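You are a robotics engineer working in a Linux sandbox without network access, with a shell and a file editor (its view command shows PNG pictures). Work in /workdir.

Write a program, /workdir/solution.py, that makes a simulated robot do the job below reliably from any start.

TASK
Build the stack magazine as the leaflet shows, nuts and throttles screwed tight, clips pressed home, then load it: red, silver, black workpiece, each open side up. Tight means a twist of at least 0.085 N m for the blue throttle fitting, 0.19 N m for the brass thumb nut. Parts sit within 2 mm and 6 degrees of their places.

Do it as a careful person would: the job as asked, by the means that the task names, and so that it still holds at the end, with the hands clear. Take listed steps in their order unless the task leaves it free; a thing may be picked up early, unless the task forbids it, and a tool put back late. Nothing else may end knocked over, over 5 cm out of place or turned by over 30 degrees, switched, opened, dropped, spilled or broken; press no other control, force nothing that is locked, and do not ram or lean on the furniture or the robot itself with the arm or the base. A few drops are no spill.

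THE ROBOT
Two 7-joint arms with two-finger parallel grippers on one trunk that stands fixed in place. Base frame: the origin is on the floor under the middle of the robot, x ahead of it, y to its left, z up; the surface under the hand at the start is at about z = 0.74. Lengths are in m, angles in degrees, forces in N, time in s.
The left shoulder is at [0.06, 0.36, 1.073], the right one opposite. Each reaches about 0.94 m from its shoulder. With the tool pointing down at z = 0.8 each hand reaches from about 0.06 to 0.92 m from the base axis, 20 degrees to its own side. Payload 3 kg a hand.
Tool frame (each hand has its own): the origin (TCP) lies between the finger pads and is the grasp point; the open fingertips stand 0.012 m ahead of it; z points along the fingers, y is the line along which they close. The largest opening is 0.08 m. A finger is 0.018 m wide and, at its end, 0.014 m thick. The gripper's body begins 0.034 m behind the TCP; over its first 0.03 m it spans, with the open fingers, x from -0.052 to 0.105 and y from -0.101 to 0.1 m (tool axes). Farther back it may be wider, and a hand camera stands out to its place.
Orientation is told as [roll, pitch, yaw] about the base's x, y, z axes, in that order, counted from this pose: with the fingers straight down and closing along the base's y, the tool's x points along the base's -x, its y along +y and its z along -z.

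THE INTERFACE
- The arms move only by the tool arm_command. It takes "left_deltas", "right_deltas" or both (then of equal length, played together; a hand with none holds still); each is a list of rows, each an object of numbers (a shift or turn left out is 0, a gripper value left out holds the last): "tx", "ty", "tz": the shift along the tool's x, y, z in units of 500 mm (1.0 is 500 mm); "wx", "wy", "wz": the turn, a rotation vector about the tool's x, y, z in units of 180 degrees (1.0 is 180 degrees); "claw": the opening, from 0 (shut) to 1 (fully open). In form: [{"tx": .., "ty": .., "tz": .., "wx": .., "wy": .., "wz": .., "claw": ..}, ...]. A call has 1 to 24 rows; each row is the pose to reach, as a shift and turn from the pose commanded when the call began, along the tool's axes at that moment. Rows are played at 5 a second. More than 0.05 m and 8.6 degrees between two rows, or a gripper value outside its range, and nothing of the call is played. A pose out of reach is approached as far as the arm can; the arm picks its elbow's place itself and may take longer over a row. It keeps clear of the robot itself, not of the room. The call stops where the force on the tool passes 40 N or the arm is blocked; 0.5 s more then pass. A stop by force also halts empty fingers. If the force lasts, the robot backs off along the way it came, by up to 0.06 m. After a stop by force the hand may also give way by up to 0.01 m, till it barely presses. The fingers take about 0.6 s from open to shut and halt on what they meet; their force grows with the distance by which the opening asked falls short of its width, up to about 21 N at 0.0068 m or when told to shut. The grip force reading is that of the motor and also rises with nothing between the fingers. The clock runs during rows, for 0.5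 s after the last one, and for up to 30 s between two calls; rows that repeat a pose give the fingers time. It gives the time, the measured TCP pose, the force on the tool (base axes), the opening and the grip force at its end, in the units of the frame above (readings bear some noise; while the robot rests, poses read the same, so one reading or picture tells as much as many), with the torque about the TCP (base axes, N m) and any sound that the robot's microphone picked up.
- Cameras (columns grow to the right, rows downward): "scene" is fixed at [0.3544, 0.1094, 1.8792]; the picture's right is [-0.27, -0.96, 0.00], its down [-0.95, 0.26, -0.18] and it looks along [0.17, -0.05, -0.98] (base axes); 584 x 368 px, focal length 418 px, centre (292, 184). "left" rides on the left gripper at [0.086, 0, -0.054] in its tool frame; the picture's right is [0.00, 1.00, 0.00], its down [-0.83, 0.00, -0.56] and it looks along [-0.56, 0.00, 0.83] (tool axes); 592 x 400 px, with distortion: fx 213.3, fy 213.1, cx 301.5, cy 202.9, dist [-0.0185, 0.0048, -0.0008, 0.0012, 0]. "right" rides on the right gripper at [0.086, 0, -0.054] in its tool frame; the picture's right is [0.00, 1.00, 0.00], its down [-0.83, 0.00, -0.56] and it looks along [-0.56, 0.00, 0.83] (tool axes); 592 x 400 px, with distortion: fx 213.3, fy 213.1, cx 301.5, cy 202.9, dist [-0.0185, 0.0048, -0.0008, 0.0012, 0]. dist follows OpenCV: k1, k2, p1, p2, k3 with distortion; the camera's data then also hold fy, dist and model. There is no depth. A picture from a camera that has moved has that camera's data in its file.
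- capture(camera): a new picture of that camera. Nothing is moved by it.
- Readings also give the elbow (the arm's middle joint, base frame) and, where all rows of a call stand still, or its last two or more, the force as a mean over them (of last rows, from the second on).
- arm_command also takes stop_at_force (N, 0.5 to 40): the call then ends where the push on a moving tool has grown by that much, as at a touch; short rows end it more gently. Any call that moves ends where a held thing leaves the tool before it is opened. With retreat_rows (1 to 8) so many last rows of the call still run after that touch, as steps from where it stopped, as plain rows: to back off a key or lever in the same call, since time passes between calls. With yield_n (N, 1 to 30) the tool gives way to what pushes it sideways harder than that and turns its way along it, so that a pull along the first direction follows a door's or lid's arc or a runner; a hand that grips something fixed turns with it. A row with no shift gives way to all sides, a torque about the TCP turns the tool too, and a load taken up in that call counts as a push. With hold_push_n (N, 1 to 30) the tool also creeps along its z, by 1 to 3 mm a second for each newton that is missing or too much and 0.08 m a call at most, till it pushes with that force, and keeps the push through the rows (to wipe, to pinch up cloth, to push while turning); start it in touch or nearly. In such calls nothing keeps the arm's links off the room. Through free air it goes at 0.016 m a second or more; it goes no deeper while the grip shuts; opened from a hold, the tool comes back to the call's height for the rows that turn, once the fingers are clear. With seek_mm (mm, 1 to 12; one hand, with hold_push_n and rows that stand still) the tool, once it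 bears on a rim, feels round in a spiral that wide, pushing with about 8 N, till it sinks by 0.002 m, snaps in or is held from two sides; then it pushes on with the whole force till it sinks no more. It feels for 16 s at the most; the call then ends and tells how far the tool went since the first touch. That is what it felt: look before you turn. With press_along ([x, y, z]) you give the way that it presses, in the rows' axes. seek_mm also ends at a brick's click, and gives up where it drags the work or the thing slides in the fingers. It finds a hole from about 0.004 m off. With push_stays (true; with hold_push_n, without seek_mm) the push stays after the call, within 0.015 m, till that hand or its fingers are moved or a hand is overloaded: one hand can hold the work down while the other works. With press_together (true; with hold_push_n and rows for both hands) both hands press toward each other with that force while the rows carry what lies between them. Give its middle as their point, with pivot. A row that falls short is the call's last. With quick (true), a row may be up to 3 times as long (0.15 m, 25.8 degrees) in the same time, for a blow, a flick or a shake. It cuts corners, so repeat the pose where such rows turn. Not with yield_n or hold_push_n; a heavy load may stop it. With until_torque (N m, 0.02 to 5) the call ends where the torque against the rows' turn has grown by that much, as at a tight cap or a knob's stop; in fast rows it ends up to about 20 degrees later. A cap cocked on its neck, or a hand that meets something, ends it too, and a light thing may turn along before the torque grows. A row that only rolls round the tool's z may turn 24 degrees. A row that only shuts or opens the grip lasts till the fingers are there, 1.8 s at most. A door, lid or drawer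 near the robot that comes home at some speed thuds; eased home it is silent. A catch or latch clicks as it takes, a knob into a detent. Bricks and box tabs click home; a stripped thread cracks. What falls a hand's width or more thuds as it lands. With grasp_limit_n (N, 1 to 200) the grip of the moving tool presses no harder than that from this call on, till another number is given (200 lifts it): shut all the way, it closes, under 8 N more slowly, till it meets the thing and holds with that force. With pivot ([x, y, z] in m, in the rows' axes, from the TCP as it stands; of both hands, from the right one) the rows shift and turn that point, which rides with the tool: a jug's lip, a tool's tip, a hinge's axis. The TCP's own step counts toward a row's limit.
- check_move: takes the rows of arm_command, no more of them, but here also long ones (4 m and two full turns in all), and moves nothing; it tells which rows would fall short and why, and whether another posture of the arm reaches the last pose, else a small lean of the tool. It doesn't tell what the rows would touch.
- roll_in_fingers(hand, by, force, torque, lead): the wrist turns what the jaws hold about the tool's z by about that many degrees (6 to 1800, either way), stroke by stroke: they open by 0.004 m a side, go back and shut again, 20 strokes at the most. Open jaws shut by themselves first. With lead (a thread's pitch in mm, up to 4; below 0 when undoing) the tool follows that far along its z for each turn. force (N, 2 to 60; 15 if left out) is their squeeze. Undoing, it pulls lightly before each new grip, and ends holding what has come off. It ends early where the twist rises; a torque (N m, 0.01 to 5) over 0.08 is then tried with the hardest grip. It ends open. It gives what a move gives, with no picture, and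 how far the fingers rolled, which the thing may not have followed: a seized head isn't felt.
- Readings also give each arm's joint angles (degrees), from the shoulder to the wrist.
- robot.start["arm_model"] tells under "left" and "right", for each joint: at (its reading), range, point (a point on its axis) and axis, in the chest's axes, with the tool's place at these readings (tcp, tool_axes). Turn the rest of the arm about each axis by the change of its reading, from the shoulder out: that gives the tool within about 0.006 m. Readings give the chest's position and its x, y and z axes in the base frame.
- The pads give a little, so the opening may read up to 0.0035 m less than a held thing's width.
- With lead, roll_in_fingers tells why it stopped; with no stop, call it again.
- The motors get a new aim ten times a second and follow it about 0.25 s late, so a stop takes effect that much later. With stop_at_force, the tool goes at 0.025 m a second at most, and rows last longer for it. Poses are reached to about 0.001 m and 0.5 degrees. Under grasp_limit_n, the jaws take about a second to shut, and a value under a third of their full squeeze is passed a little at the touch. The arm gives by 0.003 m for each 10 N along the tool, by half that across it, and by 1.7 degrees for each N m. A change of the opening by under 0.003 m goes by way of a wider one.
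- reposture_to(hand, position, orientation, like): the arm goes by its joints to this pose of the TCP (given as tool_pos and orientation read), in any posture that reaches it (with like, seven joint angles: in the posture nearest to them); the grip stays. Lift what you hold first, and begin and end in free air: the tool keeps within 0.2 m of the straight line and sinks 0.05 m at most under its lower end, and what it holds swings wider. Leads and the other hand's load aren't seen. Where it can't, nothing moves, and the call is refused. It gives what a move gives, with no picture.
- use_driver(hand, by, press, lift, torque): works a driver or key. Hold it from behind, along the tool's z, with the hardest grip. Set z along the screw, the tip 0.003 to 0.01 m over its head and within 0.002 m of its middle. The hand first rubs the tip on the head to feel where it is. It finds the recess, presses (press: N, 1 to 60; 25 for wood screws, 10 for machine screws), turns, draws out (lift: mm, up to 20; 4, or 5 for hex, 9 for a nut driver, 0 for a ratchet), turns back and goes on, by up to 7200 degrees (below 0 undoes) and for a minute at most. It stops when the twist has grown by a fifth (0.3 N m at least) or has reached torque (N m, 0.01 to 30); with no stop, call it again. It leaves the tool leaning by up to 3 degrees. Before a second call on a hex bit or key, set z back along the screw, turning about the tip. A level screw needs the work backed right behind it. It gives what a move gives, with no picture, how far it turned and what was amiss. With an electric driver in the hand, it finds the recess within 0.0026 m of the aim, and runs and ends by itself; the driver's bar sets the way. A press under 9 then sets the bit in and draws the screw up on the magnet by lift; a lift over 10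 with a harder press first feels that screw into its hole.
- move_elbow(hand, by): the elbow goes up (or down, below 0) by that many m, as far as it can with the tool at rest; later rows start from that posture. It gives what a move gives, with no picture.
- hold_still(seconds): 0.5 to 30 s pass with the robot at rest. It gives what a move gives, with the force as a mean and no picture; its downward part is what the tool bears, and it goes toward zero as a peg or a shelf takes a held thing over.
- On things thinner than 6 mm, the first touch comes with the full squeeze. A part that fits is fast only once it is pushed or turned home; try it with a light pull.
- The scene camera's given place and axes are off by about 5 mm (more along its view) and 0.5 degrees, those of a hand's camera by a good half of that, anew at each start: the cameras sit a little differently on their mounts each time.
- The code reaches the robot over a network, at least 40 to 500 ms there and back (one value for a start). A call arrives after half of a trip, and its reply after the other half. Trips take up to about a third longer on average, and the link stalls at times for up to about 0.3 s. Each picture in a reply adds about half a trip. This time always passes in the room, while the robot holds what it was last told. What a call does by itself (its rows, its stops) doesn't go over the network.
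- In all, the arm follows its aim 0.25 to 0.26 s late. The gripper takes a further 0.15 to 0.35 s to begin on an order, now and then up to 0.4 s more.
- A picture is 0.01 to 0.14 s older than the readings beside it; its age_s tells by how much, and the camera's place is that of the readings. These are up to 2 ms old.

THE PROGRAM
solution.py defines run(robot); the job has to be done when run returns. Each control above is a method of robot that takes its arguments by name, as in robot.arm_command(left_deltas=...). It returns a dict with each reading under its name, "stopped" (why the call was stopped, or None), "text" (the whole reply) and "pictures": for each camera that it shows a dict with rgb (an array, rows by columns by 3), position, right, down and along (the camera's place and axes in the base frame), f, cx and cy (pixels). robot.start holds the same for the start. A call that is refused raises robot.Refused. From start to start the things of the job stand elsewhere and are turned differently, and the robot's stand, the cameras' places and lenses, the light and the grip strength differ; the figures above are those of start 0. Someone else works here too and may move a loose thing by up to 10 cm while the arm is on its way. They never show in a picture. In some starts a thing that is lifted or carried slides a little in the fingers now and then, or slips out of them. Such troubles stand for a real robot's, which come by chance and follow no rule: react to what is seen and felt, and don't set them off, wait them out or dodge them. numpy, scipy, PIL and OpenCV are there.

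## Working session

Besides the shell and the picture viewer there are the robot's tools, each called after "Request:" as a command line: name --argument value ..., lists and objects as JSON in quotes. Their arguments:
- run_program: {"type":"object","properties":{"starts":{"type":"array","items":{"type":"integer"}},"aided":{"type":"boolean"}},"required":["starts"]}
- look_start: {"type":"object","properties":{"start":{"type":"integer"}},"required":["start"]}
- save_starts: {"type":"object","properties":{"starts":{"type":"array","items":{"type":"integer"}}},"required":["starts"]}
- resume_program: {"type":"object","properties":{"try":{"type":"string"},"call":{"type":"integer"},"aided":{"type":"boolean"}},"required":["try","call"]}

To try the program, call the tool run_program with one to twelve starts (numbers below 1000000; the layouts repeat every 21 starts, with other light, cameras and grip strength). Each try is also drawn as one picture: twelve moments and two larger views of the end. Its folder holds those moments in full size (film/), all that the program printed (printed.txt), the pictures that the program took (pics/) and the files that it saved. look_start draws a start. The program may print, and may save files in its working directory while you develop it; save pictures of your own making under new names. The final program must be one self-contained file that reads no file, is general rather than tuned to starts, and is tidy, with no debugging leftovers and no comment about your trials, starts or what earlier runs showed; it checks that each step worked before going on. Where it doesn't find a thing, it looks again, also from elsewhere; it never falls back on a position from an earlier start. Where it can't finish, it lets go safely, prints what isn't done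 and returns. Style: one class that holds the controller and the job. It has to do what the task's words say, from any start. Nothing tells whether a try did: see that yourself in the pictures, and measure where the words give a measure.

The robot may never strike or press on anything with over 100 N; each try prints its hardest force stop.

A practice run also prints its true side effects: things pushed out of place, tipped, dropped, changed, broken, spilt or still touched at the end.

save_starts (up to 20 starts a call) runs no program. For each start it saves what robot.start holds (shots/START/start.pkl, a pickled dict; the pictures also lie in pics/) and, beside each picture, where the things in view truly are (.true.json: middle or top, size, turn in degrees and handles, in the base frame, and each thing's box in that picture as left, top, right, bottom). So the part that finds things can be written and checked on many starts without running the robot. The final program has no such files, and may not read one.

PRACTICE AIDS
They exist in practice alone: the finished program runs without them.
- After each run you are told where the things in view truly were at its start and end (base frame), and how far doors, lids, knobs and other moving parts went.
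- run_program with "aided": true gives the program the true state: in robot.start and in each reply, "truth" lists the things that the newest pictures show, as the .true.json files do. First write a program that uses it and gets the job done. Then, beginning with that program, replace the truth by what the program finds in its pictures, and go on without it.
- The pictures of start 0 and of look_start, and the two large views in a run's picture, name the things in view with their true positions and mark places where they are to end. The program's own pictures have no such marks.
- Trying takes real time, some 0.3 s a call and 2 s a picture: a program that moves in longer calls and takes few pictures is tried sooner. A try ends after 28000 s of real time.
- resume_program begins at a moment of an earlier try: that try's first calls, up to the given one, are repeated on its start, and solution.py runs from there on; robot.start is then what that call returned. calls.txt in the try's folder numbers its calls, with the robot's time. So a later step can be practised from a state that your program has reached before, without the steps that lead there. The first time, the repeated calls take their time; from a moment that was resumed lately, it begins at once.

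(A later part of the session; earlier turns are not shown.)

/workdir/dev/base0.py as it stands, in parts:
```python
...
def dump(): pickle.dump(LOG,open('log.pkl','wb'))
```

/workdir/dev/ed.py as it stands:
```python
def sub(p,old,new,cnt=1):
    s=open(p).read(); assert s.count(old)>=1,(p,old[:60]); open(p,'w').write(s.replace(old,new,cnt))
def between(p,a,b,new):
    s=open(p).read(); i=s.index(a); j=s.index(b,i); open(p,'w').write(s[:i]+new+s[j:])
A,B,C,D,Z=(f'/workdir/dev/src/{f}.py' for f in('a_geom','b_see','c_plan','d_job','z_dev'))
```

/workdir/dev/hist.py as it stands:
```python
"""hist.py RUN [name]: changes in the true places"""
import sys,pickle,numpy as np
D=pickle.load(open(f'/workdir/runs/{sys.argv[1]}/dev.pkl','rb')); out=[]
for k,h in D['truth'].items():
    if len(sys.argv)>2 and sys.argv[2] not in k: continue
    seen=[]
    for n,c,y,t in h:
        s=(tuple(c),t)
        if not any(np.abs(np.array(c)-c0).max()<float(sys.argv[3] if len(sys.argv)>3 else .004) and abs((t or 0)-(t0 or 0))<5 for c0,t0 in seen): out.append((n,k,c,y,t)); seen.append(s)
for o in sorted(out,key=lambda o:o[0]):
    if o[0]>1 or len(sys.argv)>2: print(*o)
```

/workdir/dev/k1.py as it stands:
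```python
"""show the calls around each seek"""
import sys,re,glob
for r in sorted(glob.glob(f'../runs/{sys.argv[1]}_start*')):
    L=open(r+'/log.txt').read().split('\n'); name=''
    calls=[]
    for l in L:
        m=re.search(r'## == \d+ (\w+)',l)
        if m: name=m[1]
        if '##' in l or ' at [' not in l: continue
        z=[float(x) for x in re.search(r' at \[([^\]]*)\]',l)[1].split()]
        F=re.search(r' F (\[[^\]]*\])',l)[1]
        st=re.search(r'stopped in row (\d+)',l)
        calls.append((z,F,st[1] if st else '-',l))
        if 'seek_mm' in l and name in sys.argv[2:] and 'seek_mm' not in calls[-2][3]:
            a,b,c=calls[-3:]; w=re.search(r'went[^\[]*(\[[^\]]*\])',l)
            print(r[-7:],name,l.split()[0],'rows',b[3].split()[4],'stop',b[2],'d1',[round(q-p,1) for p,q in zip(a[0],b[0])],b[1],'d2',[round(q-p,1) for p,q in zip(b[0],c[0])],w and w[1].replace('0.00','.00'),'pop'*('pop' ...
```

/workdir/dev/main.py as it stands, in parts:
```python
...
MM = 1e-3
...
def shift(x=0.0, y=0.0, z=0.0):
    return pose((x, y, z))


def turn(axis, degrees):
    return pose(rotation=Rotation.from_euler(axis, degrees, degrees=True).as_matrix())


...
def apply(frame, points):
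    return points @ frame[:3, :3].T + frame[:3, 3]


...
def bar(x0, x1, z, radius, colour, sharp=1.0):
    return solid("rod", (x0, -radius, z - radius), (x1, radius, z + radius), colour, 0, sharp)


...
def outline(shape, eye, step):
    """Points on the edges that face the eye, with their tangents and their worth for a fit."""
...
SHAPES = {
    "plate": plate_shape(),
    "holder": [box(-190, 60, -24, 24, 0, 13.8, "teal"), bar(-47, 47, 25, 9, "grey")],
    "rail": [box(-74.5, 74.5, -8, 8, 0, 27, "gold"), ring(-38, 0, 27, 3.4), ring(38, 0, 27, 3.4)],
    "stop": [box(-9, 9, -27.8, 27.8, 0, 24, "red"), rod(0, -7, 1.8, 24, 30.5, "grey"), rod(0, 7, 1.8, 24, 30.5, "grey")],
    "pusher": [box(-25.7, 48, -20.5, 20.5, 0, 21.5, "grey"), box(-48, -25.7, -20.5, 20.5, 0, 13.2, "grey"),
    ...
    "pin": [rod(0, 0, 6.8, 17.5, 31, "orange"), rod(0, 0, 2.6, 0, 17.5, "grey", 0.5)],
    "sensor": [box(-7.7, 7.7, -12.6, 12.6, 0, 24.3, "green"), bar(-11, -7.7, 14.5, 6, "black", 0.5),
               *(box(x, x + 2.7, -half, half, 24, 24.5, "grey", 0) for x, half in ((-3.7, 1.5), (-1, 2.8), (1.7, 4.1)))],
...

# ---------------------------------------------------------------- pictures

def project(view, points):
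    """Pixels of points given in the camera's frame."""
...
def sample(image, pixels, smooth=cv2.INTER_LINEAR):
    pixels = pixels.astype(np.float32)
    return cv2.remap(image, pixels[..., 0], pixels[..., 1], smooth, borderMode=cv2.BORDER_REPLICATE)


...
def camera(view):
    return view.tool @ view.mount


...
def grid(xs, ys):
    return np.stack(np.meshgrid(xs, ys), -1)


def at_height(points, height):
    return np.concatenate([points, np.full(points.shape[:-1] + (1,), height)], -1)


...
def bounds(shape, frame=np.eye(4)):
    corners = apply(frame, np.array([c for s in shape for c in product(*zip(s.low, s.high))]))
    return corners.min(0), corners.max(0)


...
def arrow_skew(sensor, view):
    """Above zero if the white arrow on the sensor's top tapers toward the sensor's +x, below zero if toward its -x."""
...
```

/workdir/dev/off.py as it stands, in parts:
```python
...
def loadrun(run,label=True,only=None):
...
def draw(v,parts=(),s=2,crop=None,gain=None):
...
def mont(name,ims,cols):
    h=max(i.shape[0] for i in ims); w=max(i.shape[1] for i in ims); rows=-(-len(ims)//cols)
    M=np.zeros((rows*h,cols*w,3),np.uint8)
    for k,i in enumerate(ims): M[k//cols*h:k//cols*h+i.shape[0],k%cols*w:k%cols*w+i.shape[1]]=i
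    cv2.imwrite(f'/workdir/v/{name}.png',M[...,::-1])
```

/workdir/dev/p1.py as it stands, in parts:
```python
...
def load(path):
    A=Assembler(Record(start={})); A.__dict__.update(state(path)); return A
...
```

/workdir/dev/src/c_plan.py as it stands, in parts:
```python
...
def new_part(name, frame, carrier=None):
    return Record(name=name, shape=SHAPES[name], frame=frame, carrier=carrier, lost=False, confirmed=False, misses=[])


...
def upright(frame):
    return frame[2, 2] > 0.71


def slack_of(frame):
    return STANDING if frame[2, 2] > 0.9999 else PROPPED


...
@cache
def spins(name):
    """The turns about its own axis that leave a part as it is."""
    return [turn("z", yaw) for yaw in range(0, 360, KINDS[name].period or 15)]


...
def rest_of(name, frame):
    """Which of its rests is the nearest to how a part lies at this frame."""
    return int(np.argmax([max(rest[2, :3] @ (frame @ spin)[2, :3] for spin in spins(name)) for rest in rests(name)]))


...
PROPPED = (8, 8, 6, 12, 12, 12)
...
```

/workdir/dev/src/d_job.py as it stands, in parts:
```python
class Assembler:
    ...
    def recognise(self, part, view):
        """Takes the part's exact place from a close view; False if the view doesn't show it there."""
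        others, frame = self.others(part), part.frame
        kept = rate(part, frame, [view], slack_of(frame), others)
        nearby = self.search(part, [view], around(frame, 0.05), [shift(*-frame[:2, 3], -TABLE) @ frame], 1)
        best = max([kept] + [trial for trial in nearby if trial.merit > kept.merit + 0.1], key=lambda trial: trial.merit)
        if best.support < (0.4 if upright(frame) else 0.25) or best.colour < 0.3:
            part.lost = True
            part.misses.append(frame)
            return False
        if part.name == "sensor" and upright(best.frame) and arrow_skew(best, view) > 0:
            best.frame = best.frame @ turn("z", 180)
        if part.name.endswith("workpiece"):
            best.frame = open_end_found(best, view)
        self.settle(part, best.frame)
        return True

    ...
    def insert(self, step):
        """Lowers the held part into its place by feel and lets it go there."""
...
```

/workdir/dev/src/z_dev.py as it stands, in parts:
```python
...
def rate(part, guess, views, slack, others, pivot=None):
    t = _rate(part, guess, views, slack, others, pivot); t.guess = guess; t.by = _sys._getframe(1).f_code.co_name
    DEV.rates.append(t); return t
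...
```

```bash
cd /workdir/dev; python k1.py '02[01]' throttle rail | cut -c1-170 | head -40; grep -h -A0 'release off' ../runs/02[01]_*/job.txt | wc -l; for r in ../runs/02[01]_*; do awk '/==/{name=$4} /release off/{print name, $0}' $r/job.txt; done | grep -E '^(throttle|nut|red|silver|black)' | awk '{$2="";$3="";$4=""; printf "%s;", $0}' | fold -w 200
```

```text
start24 rail [112] rows 19 stop 13 d1 [1.3, 0.0, -32.7] [-1.5, 0.8, -1.8] d2 [-1.7, -0.6, -17.4] [-.0016, -.0009, -.0001] 
start24 throttle [231] rows 5 stop 4 d1 [-0.3, 0.3, -4.5] [-0.5, 0.7, -0.3] d2 [1.0, -0.3, -2.2] [.0008, -.0002, -.0018] pop
start26 rail [47] rows 19 stop 3 d1 [1.3, -0.8, -1.9] [0.4, -0.5, -0.3] d2 [-0.4, 1.3, -19.7] [0.0, .001, -0.0193] 
start27 rail [57] rows 19 stop 18 d1 [0.1, 0.0, -47.4] [0.3, -0.2, -1.6] d2 [-2.4, 1.5, -2.8] [-.0026, .0014, 0.0] 
start27 rail [92] rows 18 stop 9 d1 [0.7, -0.2, -19.8] [-1.4, 0.2, -1.4] d2 [-4.6, -2.3, -29.1] [-.0047, -.0021, -.0004] 
start29 rail [46] rows 19 stop 15 d1 [-0.7, -0.3, -36.7] [0.6, 0.3, -2.3] d2 [-4.6, 1.5, -13.6] [-.0057, .0017, -.0003] 
start29 rail [111] rows 19 stop 16 d1 [0.0, 0.7, -42.7] [0.9, -1.0, -1.7] d2 [-3.0, -2.8, -7.9] [-.003, -.003, -.0008] 
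start29 throttle [492] rows 5 stop 4 d1 [-0.5, 0.1, -3.7] [0.1, 0.3, 0.4] d2 [1.5, -2.0, -3.0] [.0015, -.0007, .0005] pop
start33 rail [55] rows 19 stop 3 d1 [-0.3, 0.0, -2.4] [0.3, -0.2, -1.8] d2 [-1.1, 0.6, -18.8] [-.0012, .0008, -0.0183] 
start36 rail [91] rows 19 stop 4 d1 [0.3, 0.4, -4.9] [0.7, 0.5, -2.0] d2 [-1.8, -1.3, -45.2] [-.0012, -.0013, -.0001] 
start37 rail [46] rows 19 stop 4 d1 [-0.2, -0.4, -4.6] [-0.3, 0.2, -2.1] d2 [0.3, 0.9, -17.7] [-.0002, .0011, -0.0134] 
start37 rail [243] rows 19 stop 4 d1 [0.1, 0.2, -2.8] [-0.1, -0.8, -1.9] d2 [-1.1, 1.9, -18.6] [-.0016, .0018, -0.017] 
start39 rail [46] rows 19 stop 4 d1 [0.2, -0.2, -3.4] [-1.0, -0.4, -2.7] d2 [0.3, 1.6, -24.8] [.0001, .0013, -0.0219] 
start39 rail [156] rows 19 stop 12 d1 [0.4, 0.2, -29.9] [-3.8, -0.7, -1.3] d2 [-1.1, -1.6, -19.9] [-.0012, -.0016, -.0007] 
start40 rail [47] rows 19 stop 4 d1 [-0.1, 0.4, -3.0] [0.3, -0.1, -0.3] d2 [0.8, -3.9, -47.3] [.0001, -.0031, -0.0473] 
start40 rail [82] rows 19 stop 14 d1 [-1.5, -0.7, -34.0] [1.6, 1.5, -2.5] d2 [1.0, 0.6, -16.1] [.0007, .0007, 0.0] 
start44 rail [47] rows 19 stop 9 d1 [0.8, -0.7, -22.3] [0.4, -0.1, -2.4] d2 [-1.4, 0.4, -28.8] [-.0014, .0001, -.0001] 
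start45 rail [60] rows 19 stop 16 d1 [0.8, -1.1, -41.1] [-0.6, -1.0, -2.4] d2 [0.1, 0.1, -8.8] [.0002, -.0002, 0.0] 
start45 throttle [183] rows 4 stop 3 d1 [1.0, 0.3, -3.4] [1.0, -0.4, 0.6] d2 [-3.4, 0.3, -2.1] [-.0024, .0002, .0004] pop
start47 throttle [151] rows 5 stop 4 d1 [0.8, -1.3, -4.6] [-0.3, 0.2, 0.6] d2 [0.3, 1.3, -2.5] [.0002, .0009, -.0024] pop
start50 rail [46] rows 19 stop 12 d1 [-1.1, -0.1, -28.6] [1.8, 0.6, -1.5] d2 [0.8, -0.3, -21.7] [.0007, -.0003, -.0006] 
start50 rail [79] rows 19 stop 10 d1 [0.1, -0.6, -21.9] [-0.4, 0.7, -2.0] d2 [-0.8, -0.7, -29.7] [-.0008, -.0005, .0003] 
start54 rail [47] rows 19 stop 9 d1 [0.3, -1.7, -19.7] [1.7, -0.7, -1.6] d2 [-0.3, 0.2, -29.7] [-.0004, 0.0, -.0001] 
start54 rail [78] rows 19 stop 4 d1 [0.0, 0.1, -5.2] [0.1, 0.1, -0.8] d2 [-1.9, 0.0, -45.5] [-.0013, .0002, 0.0] 
start57 rail [60] rows 19 stop 18 d1 [-0.7, 0.0, -46.1] [0.7, -0.8, -1.6] d2 [0.8, 0.5, -4.1] [.0006, .0001, -.0001] 
start57 rail [92] rows 19 stop 7 d1 [-0.5, -0.2, -16.3] [3.1, 3.3, -2.9] d2 [-1.5, 0.4, -34.0] [-.002, .0004, -.0002] 
start57 throttle [191] rows 4 stop 4 d1 [1.3, -0.3, -4.2] [1.2, 0.2, 0.8] d2 [-0.9, -0.3, -2.4] [-.0007, -.0003, .0001] 
start58 rail [79] rows 18 stop 3 d1 [-0.4, 0.5, -3.5] [0.3, 0.1, -2.3] d2 [-0.9, -0.1, -45.2] [-.0008, -.0006, -0.0447] 
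start60 rail [78] rows 19 stop 7 d1 [-0.4, 1.0, -12.9] [0.0, 1.3, -3.0] d2 [1.1, 0.5, -37.6] [.0009, .0005, -0.0299] 
start60 throttle [175] rows 5 stop 4 d1 [0.5, -1.3, -4.6] [-1.6, 0.1, 0.9] d2 [0.7, 0.3, -2.7] [.0009, .0002, -.0026] pop
start60 throttle [214] rows 4 stop 3 d1 [0.0, 0.4, -0.8] [0.2, -0.2, -2.0] d2 [-1.0, -8.7, -4.3] [-.0009, -.0086, -.0011] 
start61 rail [47] rows 19 stop 4 d1 [-0.8, 0.1, -5.6] [-0.2, 0.0, -1.8] d2 [0.3, -0.7, -44.4] [-.0003, -.0005, -0.0298] 
389
throttle    [-0.2 0.1 2.7];throttle    [ 1.1 -0.6 2.9];nut    [-0.3 0. 5.8];nut    [-0. -0.7 6.4];red    [ 0.1 0.5 -0.8];throttle    [-0.2 0.3 3.3];throttle    [ 1.7 -0.7 3.4];nut    [-0.1 -0. 6.7];nu
t    [-0.3 -0.1 6.5];red    [-0.7 0.4 -0. ];silver    [-1. -0. -0.8];black    [0.2 0.6 0.5];throttle    [ 0.3 -1.2 1.4];throttle    [-0.7 -0.3 1.4];nut    [-1.7 1.3 4.7];nut    [-0.4 0.7 6.3];red    [
-0.2 -0.7 -0.3];silver    [ 0.2 -0.1 -0.1];black    [-0.5 -0.2 -0.1];throttle    [-0.4 0.3 3.5];throttle    [-0.5 -0. 2.6];nut    [0.3 1. 5.7];nut    [ 0.3 -0.4 5.3];red    [ 0.3 -0.8 -0.2];silver    
[-0.2 0.1 0. ];black    [-0.5 -0.4 -0.3];throttle    [-2.1 -0.3 2.9];throttle    [-0. -0.4 2.7];nut    [-1.3 0.5 6.1];nut    [-0.8 0.4 6.2];red    [ 1.2 -1.2 -0.9];silver    [-0.4 0.6 -0.4];black    [
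-0.2 1.1 -0.1];throttle    [1. 0.7 2.3];throttle    [-0.8 0.8 2.9];nut    [-0.4 -0.1 6.6];nut    [ 0.4 -0.1 5.7];red    [0.1 0.7 0.9];silver    [-0.7 -2.3 1.4];black    [ 0. 0.1 -0.9];throttle    [ 0.
2 -0.4 2.6];throttle    [ 0.2 -0.2 2. ];nut    [-0.2 -0.1 5.7];nut    [-0.2 -0.6 5.9];red    [ 0.1 -1.3 0.5];silver    [ 0.1 -0.5 -0.7];black    [-0.9 0.9 1. ];throttle    [-0.1 0.2 2.3];throttle    [
-0.4 0.2 2.5];nut    [-0.2 0.2 6.1];nut    [-0.5 -0.2 6.6];red    [-0.6 0.5 0.3];silver    [-0.4 0.6 -0. ];black    [ 0.7 -0.8 -0.1];throttle    [-0.3 -0.4 2.2];throttle    [-0.5 0.3 2.4];throttle    
[-0.2 0. 2.4];throttle    [0.2 0.5 2.8];nut    [0.4 1.2 5.9];nut    [0.4 0.7 6.4];red    [ 0.7 -0.1 -3.4];silver    [-0.7 -0.4 0.5];black    [-0.1 -1.4 -0.3];throttle    [1.5 0.2 2.3];throttle    [-1.
4 -8.1 3.3];throttle    [0.8 0.2 1.5];
```

```bash
cd /workdir/dev; cat off.py; grep -n -i 'sensor' ../runs/021_start57/job.txt | cut -c1-170 | head -50; python hist.py 021_start57 sensor | tail -20 | cut -c1-200
```

```text
"""offline helpers for runs made with the dev harness"""
import sys,pickle,zlib,time,os
os.chdir('/workdir/dev')
for f in('a_geom','b_see','c_plan','d_job'): exec(open(f'src/{f}.py').read())
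np.set_printoptions(suppress=True,linewidth=200,precision=2)
def mm(T): return untwist(T)*[1e3,1e3,1e3,57.296,57.296,57.296]
def loadrun(run,label=True,only=None):
    D=pickle.load(open(f'../runs/{run}/dev.pkl','rb')); V=[]
    for d in D['views']:
        if only is not None and d['n'] not in only: continue
        im=np.float32(cv2.imdecode(d['png'],1)); fx,fy,cx,cy,dist=d['intr']
        v=Record(n=d['n'],hand=d['hand'],tool=d['tool'],mount=D['mounts'][d['hand']],gap=d['gap'],image=im,level=float(np.median(im)),fx=fx,fy=fy,cx=cx,cy=cy,dist=dist,parts=d['parts'])
        if label: label_colours(v,D['tones'][v.hand])
        V.append(v)
    return D,V
def state(path): return pickle.loads(zlib.decompress(open('../runs/'+path,'rb').read()))
def draw(v,parts=(),s=2,crop=None,gain=None):
    g=gain or 235/np.percentile(v.image,99.5)
    im=cv2.resize(np.uint8(np.clip(v.image*g,0,255)),None,fx=s,fy=s,interpolation=cv2.INTER_CUBIC)
    for name,F in parts:
        sh=SHAPES[name] if isinstance(name,str) else name
        seen=inv(camera(v))@F; eye=inv(seen)[:3,3]
        if norm(eye)>.6: continue
        P,_,_=outline(sh,eye,max(.001,.012*norm(eye))); P=P[~hidden(sh,eye,P)]; L=apply(seen,P); L=L[L[:,2]>.02]
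        for x,y in (project(v,L)+.5)*s-.5:
            if 0<=x<im.shape[1]-1 and 0<=y<im.shape[0]-1: im[int(round(y)),int(round(x))]=(255,0,255)
    if crop: im=im[crop[1]*s:crop[3]*s,crop[0]*s:crop[2]*s]
    cv2.putText(im,str(getattr(v,'n','')),(3,14),0,.5,(255,255,0),1)
    return im
def mont(name,ims,cols):
    h=max(i.shape[0] for i in ims); w=max(i.shape[1] for i in ims); rows=-(-len(ims)//cols)
    M=np.zeros((rows*h,cols*w,3),np.uint8)
    for k,i in enumerate(ims): M[k//cols*h:k//cols*h+i.shape[0],k%cols*w:k%cols*w+i.shape[1]]=i
    cv2.imwrite(f'/workdir/v/{name}.png',M[...,::-1])
114:[269] == 8 sensor t=814
115:[269]   plan sensor [538.6 344.5 740. ] 174 l lean 0 x 0 slant 0 cost 15 -> [600. 140. 740.] 180
116:[273]   see sensor s0.81 c0.95  d [-0.1 -0.2  0.  -0.   0.   0.4]
119:[279] !! call the sensor slipped out of the fingers
120:[279] == 8 sensor t=838
121:[285]   !located sensor [597.8 203.6 751.6] -75 tilt 90 ['[597.8 203.6 751.6] -75 tilt 90 m0.85 s0.60 c0.94', '[590.7 226.8 751.5] 109 tilt 90 m0.85 s0.59 c0.88', '[5
122:[285]   plan sensor [597.8 203.6 751.6] -75 tilt 90 l lean 2 x 5 slant 0 cost 41 -> [626.1 109.4 751. ] -60 tilt 90
123:[287]   see sensor s0.61 c0.85  d [-3.   0.7 -2.4  0.6 -2.9  1.6]
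125:[294]   held sensor s0.73 c0.72  d [ 1.7  0.2 -0.7 -0.3 -0.7 -0. ]
126:[299]   plan sensor [627.9 110.2 751. ] -60 tilt 90 l lean 34 x 5 slant 0 cost 21 -> [480.  158.4 740. ] -90
127:[301]   see sensor s0.81 c1.00 #1 d [-1.1 13.  14.2 91.1 -0.7  0.1]
129:[301]   plan sensor [632.1 128.9 749.9] 32 tilt 90 r lean 1 x 5 slant 0 cost 42 -> [606.1 150.6 751. ] 60 tilt 90
130:[305]   see sensor s0.82 c0.83  d [ 1.8  1.7  1.4 -0.6  1.1 -0.4]
132:[312]   held sensor s0.84 c0.78  d [ 0.4  0.1  0.8 -0.2  1.1 -0.1]
133:[317]   plan sensor [606.2 151.3 751. ] 60 tilt 90 r lean 0 x 5 slant 0 cost 41 -> [606.1 150.6 751. ] 60 tilt 90
134:[319]   see sensor s0.68 c0.93 #2 d [  5.1 -12.4  16.3 -89.3  -2.3  -2.9]
136:[326]   held sensor s0.89 c0.78  d [ 0.6  0.1  0.3 -0.5  0.3 -0.4]
137:[331]   plan sensor [605.5 150.6 751. ] 60 tilt 90 r lean 0 x 5 slant 0 cost 41 -> [606.1 150.6 751. ] 60 tilt 90
138:[333]   see sensor s0.69 c0.93 #1 d [ 4.7 12.  15.3 89.8 -2.6  3.1]
140:[340]   held sensor s0.91 c0.78  d [ 0.3  0.1  0.7 -0.2  1.1  0.1]
141:[345]   plan sensor [606.4 150.8 751. ] 60 tilt 90 r lean 0 x 5 slant 0 cost 41 -> [606.1 150.6 751. ] 60 tilt 90
142:[347]   see sensor s0.77 c0.84  d [ 1.3  1.8 -0.2  1.5  0.7  0. ]
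144:[354]   held sensor s0.90 c0.80  d [-0.2  0.1  0.2 -0.2  1.3  0.1]
145:[359]   plan sensor [606.1 150.8 751. ] 60 tilt 90 r lean 0 x 5 slant 0 cost 41 -> [606.1 150.6 751. ] 60 tilt 90
146:[361]   see sensor s0.76 c0.85  d [ 1.2 -0.5 -0.5  0.9  0.5 -0.5]
148:[368]   held sensor s0.92 c0.80  d [ 0.   0.1 -0.1 -0.1  0.9  0.1]
149:[373]   plan sensor [605.9 150.8 751. ] 60 tilt 90 r lean 0 x 5 slant 0 cost 41 -> [606.1 150.6 751. ] 60 tilt 90
150:[375]   see sensor s0.63 c0.93 #1 d [ 5.3 11.7 16.1 90.1 -7.6  7.6]
152:[382]   held sensor s0.91 c0.71  d [-1.2  0.   0.6 -0.2  6.5  0.1]
153:[387]   plan sensor [606.6 150.6 751. ] 60 tilt 90 r lean 0 x 5 slant 0 cost 41 -> [606.1 150.6 751. ] 60 tilt 90
154:[389]   see sensor s0.79 c0.83  d [ 1.   0.5 -0.1 -0.2  1.2  0.6]
156:[396]   held sensor s0.87 c0.78  d [ 0.   0.1  0.2 -0.3  0.6 -0.3]
157:[401]   plan sensor [606.6 151.9 751. ] 60 tilt 90 r lean 0 x 5 slant 0 cost 41 -> [606.1 150.6 751. ] 60 tilt 90
158:[403]   see sensor s0.69 c0.93 #1 d [ 5.4 12.4 16.  90.8 -3.   2.3]
160:[410]   held sensor s0.88 c0.56 #5 d [-2.4  0.2  0.9 -0.6 12.4 -0.2]
161:[415]   plan sensor [604.7 150.6 751. ] 60 tilt 90 r lean 0 x 5 slant 0 cost 41 -> [606.1 150.6 751. ] 60 tilt 90
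162:[417]   see sensor s0.78 c0.87  d [  3.6  -0.7  -0.7  -0.7 -11.9   0.6]
164:[424]   held sensor s0.85 c0.56 #5 d [-2.4  0.1  1.  -0.3 12.7 -0.2]
165:[429]   plan sensor [605.7 151.7 751. ] 60 tilt 90 r lean 0 x 5 slant 0 cost 41 -> [606.1 150.6 751. ] 60 tilt 90
166:[431]   see sensor s0.66 c0.93 #2 d [  5.1 -12.4  15.1 -89.2  -2.7  -3.4]
168:[438]   held sensor s0.90 c0.56 #5 d [-2.1  0.1  0.8 -0.5 11.9 -0.1]
169:[443] !! fetch the sensor could not be picked up
170:[443] == 8 sensor t=1138
171:[443]   plan sensor [607.  151.7 751. ] 60 tilt 90 r lean 0 x 5 slant 0 cost 41 -> [606.1 150.6 751. ] 60 tilt 90
172:[445]   see sensor s0.78 c0.83  d [ 1.4  0.1  0.   0.7  1.2 -0.5]
174:[452]   held sensor s0.85 c0.77  d [-0.2  0.2 -0.4 -0.3  0.6  0.2]
175:[457]   plan sensor [605.7 151.4 751. ] 60 tilt 90 r lean 0 x 5 slant 0 cost 41 -> [606.1 150.6 751. ] 60 tilt 90
176:[459]   see sensor s0.80 c0.87  d [  3.8   0.2  -0.7   0.2 -11.3   0.3]
178:[466]   held sensor s0.89 c0.59 #5 d [-2.4  0.1  1.  -0.5 12.2 -0.2]
179:[471]   plan sensor [605.7 149.6 751. ] 60 tilt 90 r lean 0 x 5 slant 0 cost 41 -> [606.1 150.6 751. ] 60 tilt 90
486 green light sensor [0.599, 0.14, 0.753] 53.0 94
500 green light sensor [0.598, 0.14, 0.773] -172.0 90
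503 green light sensor [0.602, 0.141, 0.753] -138.0 88
515 green light sensor [0.602, 0.143, 0.773] 62.0 97
533 green light sensor [0.605, 0.141, 0.749] -139.0 90
574 green light sensor [0.569, 0.188, 0.749] -135.0 90
588 green light sensor [0.569, 0.188, 0.775] -147.0 89
589 green light sensor [0.576, 0.166, 0.792] 140.0 111
590 green light sensor [0.579, 0.161, 0.78] 151.0 91
592 green light sensor [0.576, 0.16, 0.763] 151.0 91
593 green light sensor [0.579, 0.16, 0.754] 151.0 91
605 green light sensor [0.7, -0.173, 0.814] -101.0 90
606 green light sensor [0.714, -0.187, 0.816] -95.0 90
608 green light sensor [0.711, -0.186, 0.805] -96.0 90
609 green light sensor [0.712, -0.186, 0.8] -96.0 90
612 green light sensor [0.707, -0.186, 0.798] -95.0 90
620 green light sensor [0.711, -0.19, 0.798] -96.0 90
627 green light sensor [0.711, -0.182, 0.798] -95.0 91
628 green light sensor [0.712, -0.177, 0.791] -97.0 90
630 green light sensor [0.714, -0.162, 0.763] 157.0 90
```

```bash
cd /workdir/dev; export OMP_NUM_THREADS=1 OPENBLAS_NUM_THREADS=1; cat > t5.py <<'E'
from off import *
import re,glob
cases=[]
for f in sorted(glob.glob('../runs/02[01]_*/job.txt')):
    run=f.split('/')[2]; ns=[int(n) for n in re.findall(r'\[(\d+)\]\s+see sensor',open(f).read())]
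    if run=='021_start57': ns=ns[:7]+ns[-5:]
    else: ns=ns[:2]
    if not ns: continue
    D,V=loadrun(run,only=ns); 
    for v in V:
        nxt=[d for d in D['views'] if d['n']>v.n]
        F0=[F for nm,F in v.parts if nm=='sensor'][0]
        t=rate(new_part('sensor',F0),F0,[v],slack_of(F0),[])
        cases.append((run,v,t.frame))
pickle.dump(cases,open('sens.pkl','wb'))
ims=[]
for run,v,F in cases:
    p=project(v,apply(inv(camera(v))@F,np.array([0,0,.012]))).astype(int); x0,y0=np.clip(p-32,0,[520,330])
    im=draw(v,[],3,(x0,y0,x0+64,y0+64)); cv2.putText(im,run[-2:],(150,14),0,.5,(255,255,0),1); ims.append(im)
mont('m',ims,8); print(len(cases))
E
python t5.py
```

```text
28
```

View /workdir/v/m.png

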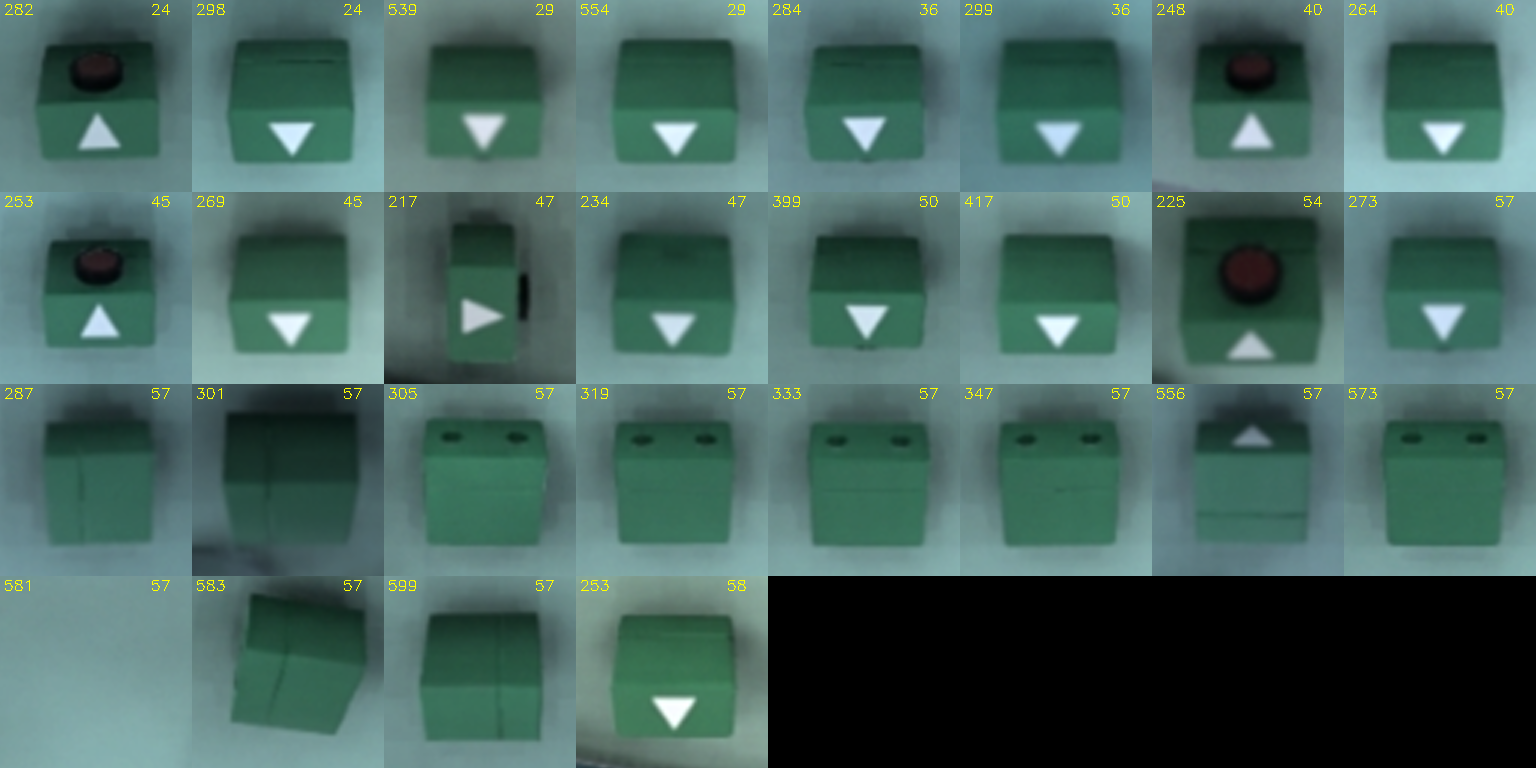

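```bash
cd /workdir/dev; export OMP_NUM_THREADS=1 OPENBLAS_NUM_THREADS=1; cat > /tmp/e.py <<'E'
import sys; sys.path.insert(0,'/workdir/dev')
from ed import *
s=open(B).read()
s+='''

def markings(sensor, view):
    """How well the sensor's faces in view bear out its frame: its top has a white arrow, its bottom two dark holes."""
    seen, ticks, score = inv(camera(view)) @ sensor.frame, np.linspace(-0.0025, 0.0025, 9), 0.0
    eye = inv(seen)[:3, 3]
    for height, side in ((0.0243, 1), (0, -1)):
        if side * (eye[2] - height) > 0.25 * norm(eye):
            patches = [at_height(grid(ticks, ticks + y), height) for y in (-0.007, 0, 0.007)]
            left, middle, right = (np.log(sample(view.image, project(view, apply(seen, patch))) + 4) for patch in patches)
            arrow = middle[..., 0].max() - max(np.median(left[..., 0]), np.median(right[..., 0]))
            holes = np.median(middle[..., 1]) - max(left[..., 1].min(), right[..., 1].min())
            score += np.clip((arrow - 0.35) / 0.2 if side > 0 else (holes - 0.25) / 0.15, -1, 1)
    return score
'''
open(B,'w').write(s)
sub(C,'''@cache
def spins(name):''','''@cache
def lookalikes(name):
    """Turns of a part after which it has nearly the same outline."""
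    centre = shift(z=bounds(SHAPES[name][:1])[1][2] / 2)
    rolls = product(range(0, 360, 90), {"sensor": (0, 180), "cylinder": (0,)}.get(name, ()))
    return [centre @ turn("x", roll) @ turn("z", yaw) @ inv(centre) for roll, yaw in rolls][1:]


@cache
def spins(name):''')
sub(D,'''        if part.name == "sensor" and upright(best.frame) and arrow_skew(best, view) > 0:
''','''        trials = [best] + [rate(part, best.frame @ other, [view], PROPPED, others) for other in lookalikes(part.name)]
        best = max(trials, key=lambda trial: trial.merit + 0.08 * (trial is trials[0])
                   + (part.name == "sensor" and 0.3 * markings(trial, view)))
        if part.name == "sensor" and upright(best.frame) and arrow_skew(best, view) > 0:
''')
E
python /tmp/e.py; cat > t6.py <<'E'
from off import *
import re,glob
for run,v,F in pickle.load(open('sens.pkl','rb')):
    p=new_part('sensor',F)
    T=[rate(p,F,[v],slack_of(F),[])]+[rate(p,F@o,[v],PROPPED,[]) for o in lookalikes('sensor')]
    sc=[t.merit+.3*markings(t,v)+.08*(i==0) for i,t in enumerate(T)]; b=T[np.argmax(sc)]
    print(run[-2:],v.n,' '.join(f'{t.merit:.2f}{markings(t,v):+.0f}' for t in T),'->',np.argmax(sc),'rest',rest_of('sensor',b.frame))
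for f in sorted(glob.glob('../runs/02[01]_*/job.txt')):
    run=f.split('/')[2]; ns=[int(n) for n in re.findall(r'\[(\d+)\]\s+see cylinder',open(f).read())][:1]
    if not ns: continue
    D,V=loadrun(run,only=ns); v=V[0]; F=[F for nm,F in v.parts if nm=='cylinder'][0]; p=new_part('cylinder',F)
    T=[rate(p,F,[v],slack_of(F),[])]; T+=[rate(p,T[0].frame@o,[v],PROPPED,[]) for o in lookalikes('cylinder')]
    print(run[-2:],' '.join(f'{t.support:.2f}/{t.colour:.2f}' for t in T))
E
python t6.py
```

```text
24 282 1.68+1 1.68+1 1.39+0 1.57+0 1.52+1 1.72+1 1.37+0 1.56+0 -> 0 rest 0
24 298 1.80+1 1.45+1 1.66+0 1.31+0 1.86+1 1.47+1 1.65+0 1.31+0 -> 0 rest 0
29 539 1.79+1 1.41+1 1.71+0 1.35+0 1.79+1 1.41+1 1.73+0 1.35+0 -> 0 rest 0
29 554 1.82+1 1.45+1 1.67+0 1.31+0 1.87+1 1.47+1 1.67+0 1.30+0 -> 0 rest 0
36 284 1.68+1 1.38+1 1.70+0 1.34+0 1.78+1 1.40+1 1.70+0 1.34+0 -> 4 rest 5
36 299 1.71+1 1.42+1 1.68+0 1.31+0 1.81+1 1.41+1 1.67+0 1.31+0 -> 4 rest 5
40 248 1.65+1 1.69+1 1.41+0 1.61+0 1.55+1 1.73+1 1.41+0 1.60+0 -> 5 rest 5
40 264 1.68+1 1.43+1 1.64+0 1.27+0 1.82+1 1.42+1 1.64+0 1.27+0 -> 4 rest 5
45 253 1.66+1 1.69+1 1.39+0 1.57+0 1.53+1 1.72+1 1.40+0 1.57+0 -> 0 rest 0
45 269 1.78+1 1.43+1 1.64+0 1.26+0 1.82+1 1.44+1 1.64+0 1.27+0 -> 0 rest 0
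47 217 1.55+1 1.40+1 1.40-1 1.33-1 1.51+1 1.41+1 1.56-1 1.43-1 -> 0 rest 0
47 234 1.79+1 1.43+1 1.67+0 1.32+0 1.82+1 1.44+1 1.67+0 1.32+0 -> 0 rest 0
50 399 1.80+1 1.40+1 1.70+0 1.34+0 1.81+1 1.42+1 1.70+0 1.35+0 -> 0 rest 0
50 417 1.78+1 1.43+1 1.61+0 1.26+0 1.83+1 1.43+1 1.61+0 1.27+0 -> 0 rest 0
54 225 1.56+1 1.63+1 1.20+0 1.43+0 1.41+1 1.69+1 1.19+0 1.43+0 -> 5 rest 5
57 273 1.76+1 1.38+1 1.68+0 1.32+0 1.77+1 1.39+1 1.68+0 1.32+0 -> 0 rest 0
57 287 1.50-1 1.15-1 1.78+0 1.36+0 1.64-1 1.25-1 1.78+0 1.36+0 -> 2 rest 3
57 301 1.57-1 1.25-1 1.81+0 1.41+0 1.76-1 1.42-1 1.81+0 1.41+0 -> 6 rest 3
57 305 1.65-0 1.30-0 1.60+0 1.21+0 1.80+1 1.40+1 1.60+0 1.21+0 -> 4 rest 3
57 319 1.58-0 1.24-0 1.61+0 1.22+0 1.75+1 1.34+1 1.61+0 1.22+0 -> 4 rest 3
57 333 1.58-1 1.26-1 1.49+0 1.11+0 1.78-0 1.32-0 1.49+0 1.10+0 -> 4 rest 3
57 347 1.61-0 1.26-0 1.64+0 1.23+0 1.77+1 1.36+1 1.63+0 1.24+0 -> 4 rest 3
57 556 1.64+1 1.24+1 1.44+0 1.11+0 1.60+1 1.23+1 1.44+0 1.11+0 -> 0 rest 3
57 573 1.60-0 1.25-0 1.55+0 1.16+0 1.76+1 1.35+1 1.55+0 1.16+0 -> 4 rest 3
57 581 0.00-1 0.00-1 0.00+0 0.00+0 0.00-1 0.00-1 0.00+0 0.00+0 -> 7 rest 1
57 583 1.55-1 1.22-1 1.74+0 1.32+0 1.75-1 1.35-1 1.81+0 1.36+0 -> 6 rest 3
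57 599 1.38-1 1.25-1 1.95+0 1.52+0 1.77-1 1.37-1 1.95+0 1.52+0 -> 6 rest 4
58 253 1.73+1 1.42+1 1.74+0 1.38+0 1.82+1 1.43+1 1.74+0 1.37+0 -> 4 rest 5
24 0.75/0.89 0.71/0.89 0.75/0.89 0.70/0.89
29 0.60/0.91 0.59/0.92 0.61/0.91 0.59/0.92
36 0.63/0.89 0.65/0.87 0.69/0.88 0.67/0.88
40 0.60/0.86 0.55/0.86 0.58/0.86 0.55/0.86
45 0.75/0.88 0.72/0.89 0.73/0.88 0.71/0.89
47 0.77/0.90 0.71/0.91 0.74/0.91 0.70/0.91
50 0.72/0.85 0.66/0.86 0.68/0.85 0.65/0.86
54 0.65/0.95 0.57/0.95 0.63/0.95 0.57/0.95
57 0.64/0.89 0.58/0.89 0.61/0.89 0.58/0.88
58 0.66/0.87 0.62/0.88 0.63/0.88 0.63/0.89
60 0.64/0.88 0.62/0.89 0.66/0.88 0.63/0.89
```

```bash
cd /workdir/dev; export OMP_NUM_THREADS=1 OPENBLAS_NUM_THREADS=1; cat > t7.py <<'E'
from off import *
import re,glob
ims=[];cases=[]
for f in sorted(glob.glob('../runs/02[01]_*/job.txt')):
    run=f.split('/')[2]; ns=[int(n) for n in re.findall(r'\[(\d+)\]\s+see cylinder',open(f).read())][:1]
    if not ns: continue
    D,V=loadrun(run,only=ns); v=V[0]; F=[F for nm,F in v.parts if nm=='cylinder'][0]; p=new_part('cylinder',F)
    F=rate(p,F,[v],slack_of(F),[]).frame; cases.append((run,v,F))
    ims.append(draw(v,[],2,(230,0,370,300)))
pickle.dump(cases,open('cyl.pkl','wb'))
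mont('m',ims[:5],5)
E
python t7.py
```

```text
(no output)
```

View /workdir/v/m.png

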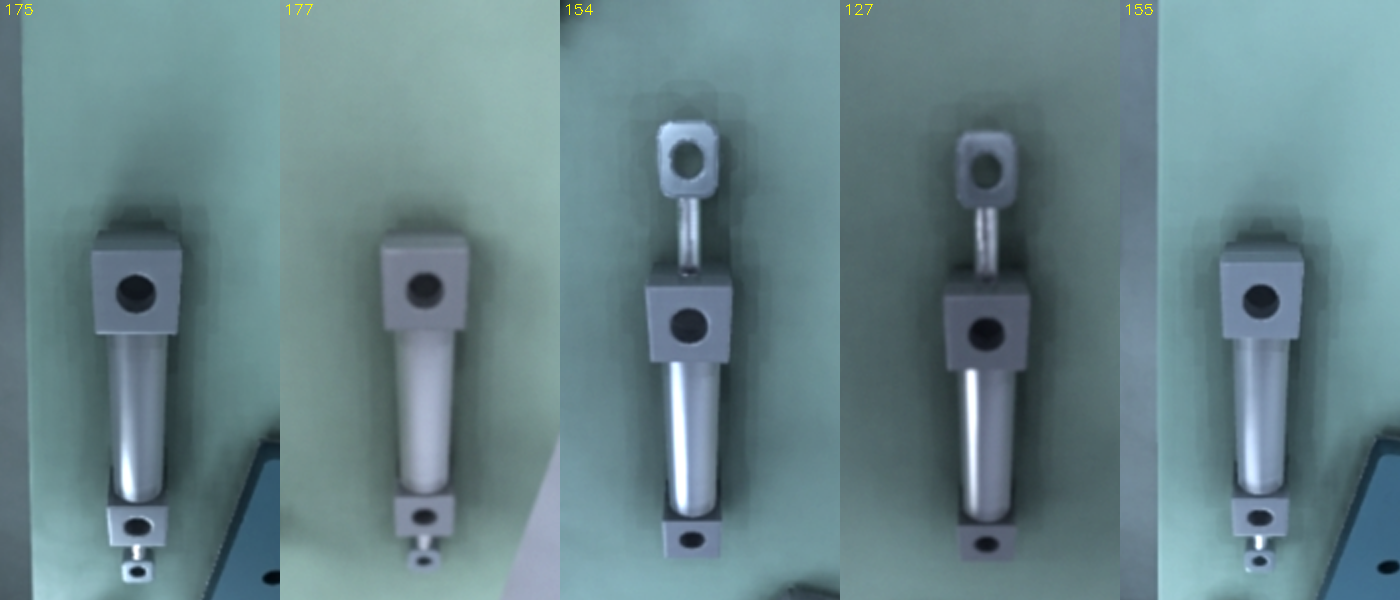

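```bash
cd /workdir/dev; export OMP_NUM_THREADS=1 OPENBLAS_NUM_THREADS=1; cat > /tmp/e.py <<'E'
import sys; sys.path.insert(0,'/workdir/dev')
from ed import *
s=open(B).read(); s=s[:s.index('def markings(')]
s+='''def markings(part, view):
    """How well the part's marks bear out its frame: each one on a face in view counts 1 if it shows, -1 if not."""
    seen, ticks, score = inv(camera(view)) @ part.frame, np.linspace(-1, 1, 15), 0.0
    eye = inv(seen)[:3, 3]
    for x, y, z, length, width, white in MARKS.get(part.name, ()):
        if (eye[2] - z * MM) * (1 if z else -1) > 0.25 * norm(eye):
            patch = at_height(grid(x + length * ticks, y + width * ticks), z) * MM
            tone = np.log(sample(view.image, project(view, apply(seen, patch)))[..., int(not white)] + 4)
            contrast = tone.max() - np.percentile(tone, 40) if white else np.percentile(tone, 70) - tone.min()
            score += np.clip(contrast / 0.15 - 2, -1, 1)
    return score
'''
open(B,'w').write(s)
sub(A,'''

# ---------------------------------------------------------------- pictures''','''# Patches (middle, half length, half width) on top and bottom faces that hold a white arrow or a dark hole.
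MARKS = {"sensor": [(0, 0, 24.3, 3, 8, True), (0, -7, 0, 3.3, 3.3, False), (0, 7, 0, 3.3, 3.3, False)],
         "cylinder": [(-44, 0, 22, 7.5, 7.5, False), (44, 0, 22, 7.5, 7.5, False)]}


# ---------------------------------------------------------------- pictures''')
sub(A,'bar(-11, -7.7, 14.5, 6, "black", 0.5),','bar(-10.7, -7.7, 14.5, 5.7, "black", 0.5),\n               bar(-11, -10.5, 14.5, 4.6, "any", 0),')
sub(C,'''    """Turns of a part after which it has nearly the same outline."""
    centre = shift(z=bounds(SHAPES[name][:1])[1][2] / 2)
    rolls = product(range(0, 360, 90), {"sensor": (0, 180), "cylinder": (0,)}.get(name, ()))
    return [centre @ turn("x", roll) @ turn("z", yaw) @ inv(centre) for roll, yaw in rolls][1:]
''','''    """Rolls of a part about its x after which only its marks tell the difference."""
    centre = shift(z=SHAPES[name][0].high[2] / 2)
    return [centre @ turn("x", roll) @ inv(centre) for roll in (90, 180, 270) if name in MARKS]
''')
between(D,'        trials = [best] + [rate(part, best.frame @ other','        if part.name == "sensor" and upright','''        trials = [best] + [rate(part, best.frame @ roll, [view], PROPPED, others) for roll in lookalikes(part.name)]
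        best = max(trials, key=lambda trial: trial.merit + 0.08 * (trial is trials[0]) + 0.25 * markings(trial, view))
''')
E
python /tmp/e.py; cat > t6.py <<'E'
from off import *
for name,f in (('sensor','sens.pkl'),('cylinder','cyl.pkl')):
  for run,v,F in pickle.load(open(f,'rb')):
    p=new_part(name,F)
    T=[rate(p,F,[v],slack_of(F),[])]+[rate(p,F@o,[v],PROPPED,[]) for o in lookalikes(name)]
    sc=[t.merit+.25*markings(t,v)+.08*(i==0) for i,t in enumerate(T)]; b=T[np.argmax(sc)]
    print(run[-2:],v.n,' '.join(f'{t.merit:.2f}{markings(t,v):+.1f}' for t in T),'->',np.argmax(sc),'rest',rest_of(name,b.frame))
E
python t6.py
```

```text
24 282 1.75+1.0 1.43+0.0 1.58-2.0 1.41+0.0 -> 0 rest 0
24 298 1.80+1.0 1.66+0.0 1.86-2.0 1.65+0.0 -> 0 rest 0
29 539 1.80+1.0 1.71+0.0 1.79-2.0 1.73+0.0 -> 0 rest 0
29 554 1.82+1.0 1.67+0.0 1.87-2.0 1.67+0.0 -> 0 rest 0
36 284 1.68+1.0 1.70+0.0 1.78-2.0 1.70+0.0 -> 0 rest 0
36 299 1.71+1.0 1.68+0.0 1.81-2.0 1.67+0.0 -> 0 rest 0
40 248 1.75+1.0 1.44+0.0 1.60-2.0 1.43+0.0 -> 0 rest 0
40 264 1.68+1.0 1.64+0.0 1.82-2.0 1.64+0.0 -> 0 rest 0
45 253 1.74+1.0 1.42+0.0 1.56-2.0 1.42+0.0 -> 0 rest 0
45 269 1.78+1.0 1.64+0.0 1.82-2.0 1.64+0.0 -> 0 rest 0
47 217 1.54+1.0 1.41-0.6 1.48-2.0 1.54-2.0 -> 0 rest 0
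47 234 1.79+1.0 1.67+0.0 1.82-2.0 1.67+0.0 -> 0 rest 0
50 399 1.81+1.0 1.70+0.0 1.81-2.0 1.70+0.0 -> 0 rest 0
50 417 1.78+1.0 1.61+0.0 1.83-2.0 1.61+0.0 -> 0 rest 0
54 225 1.69+1.0 1.25+0.0 1.48-2.0 1.25+0.0 -> 0 rest 0
57 273 1.76+1.0 1.68+0.0 1.77-2.0 1.68+0.0 -> 0 rest 0
57 287 1.50-0.8 1.78+0.0 1.64-1.4 1.78+0.0 -> 1 rest 3
57 301 1.56-0.8 1.81+0.0 1.76-0.5 1.81+0.0 -> 3 rest 3
57 305 1.65-0.4 1.60+0.0 1.80+2.0 1.60+0.0 -> 2 rest 3
57 319 1.58-0.4 1.61+0.0 1.75+2.0 1.61+0.0 -> 2 rest 3
57 333 1.58-1.0 1.49+0.0 1.78-0.1 1.49+0.0 -> 2 rest 3
57 347 1.61+0.0 1.64+0.0 1.77+2.0 1.63+0.0 -> 2 rest 3
57 556 1.64-1.3 1.44+0.0 1.60+1.0 1.44+0.0 -> 2 rest 3
57 573 1.60-0.2 1.55+0.0 1.76+2.0 1.55+0.0 -> 2 rest 3
57 581 0.00-1.0 0.00+0.0 0.00-2.0 0.00+0.0 -> 3 rest 3
57 583 1.55-0.9 1.74+0.0 1.75-0.6 1.81+0.0 -> 3 rest 3
57 599 1.38-1.0 1.95+0.0 1.77-2.0 1.95+0.0 -> 3 rest 4
58 253 1.73+1.0 1.74+0.0 1.82-2.0 1.74+0.0 -> 0 rest 0
24 175 1.64+2.0 1.60+0.0 1.64+0.0 1.59+0.0 -> 0 rest 0
29 177 1.51+2.0 1.51+0.0 1.52+0.0 1.52+0.0 -> 0 rest 0
36 154 1.52+2.0 1.52+0.0 1.57+0.0 1.54+0.0 -> 0 rest 0
40 127 1.46+2.0 1.41+0.0 1.44+0.0 1.41+0.0 -> 0 rest 0
45 155 1.63+2.0 1.61+0.0 1.61+0.0 1.60+0.0 -> 0 rest 0
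47 123 1.67+2.0 1.63+0.0 1.65+0.0 1.61+0.0 -> 0 rest 0
50 171 1.57+2.0 1.52+0.0 1.53+0.0 1.51+0.0 -> 0 rest 0
54 121 1.60+2.0 1.52+0.0 1.58+0.0 1.52+0.0 -> 0 rest 0
57 154 1.53+2.0 1.46+0.0 1.50+0.0 1.46+0.0 -> 0 rest 0
58 142 1.53+2.0 1.51+0.0 1.51+0.0 1.51+0.0 -> 0 rest 0
60 139 1.52+2.0 1.51+0.0 1.54+0.0 1.51+0.0 -> 0 rest 0
```

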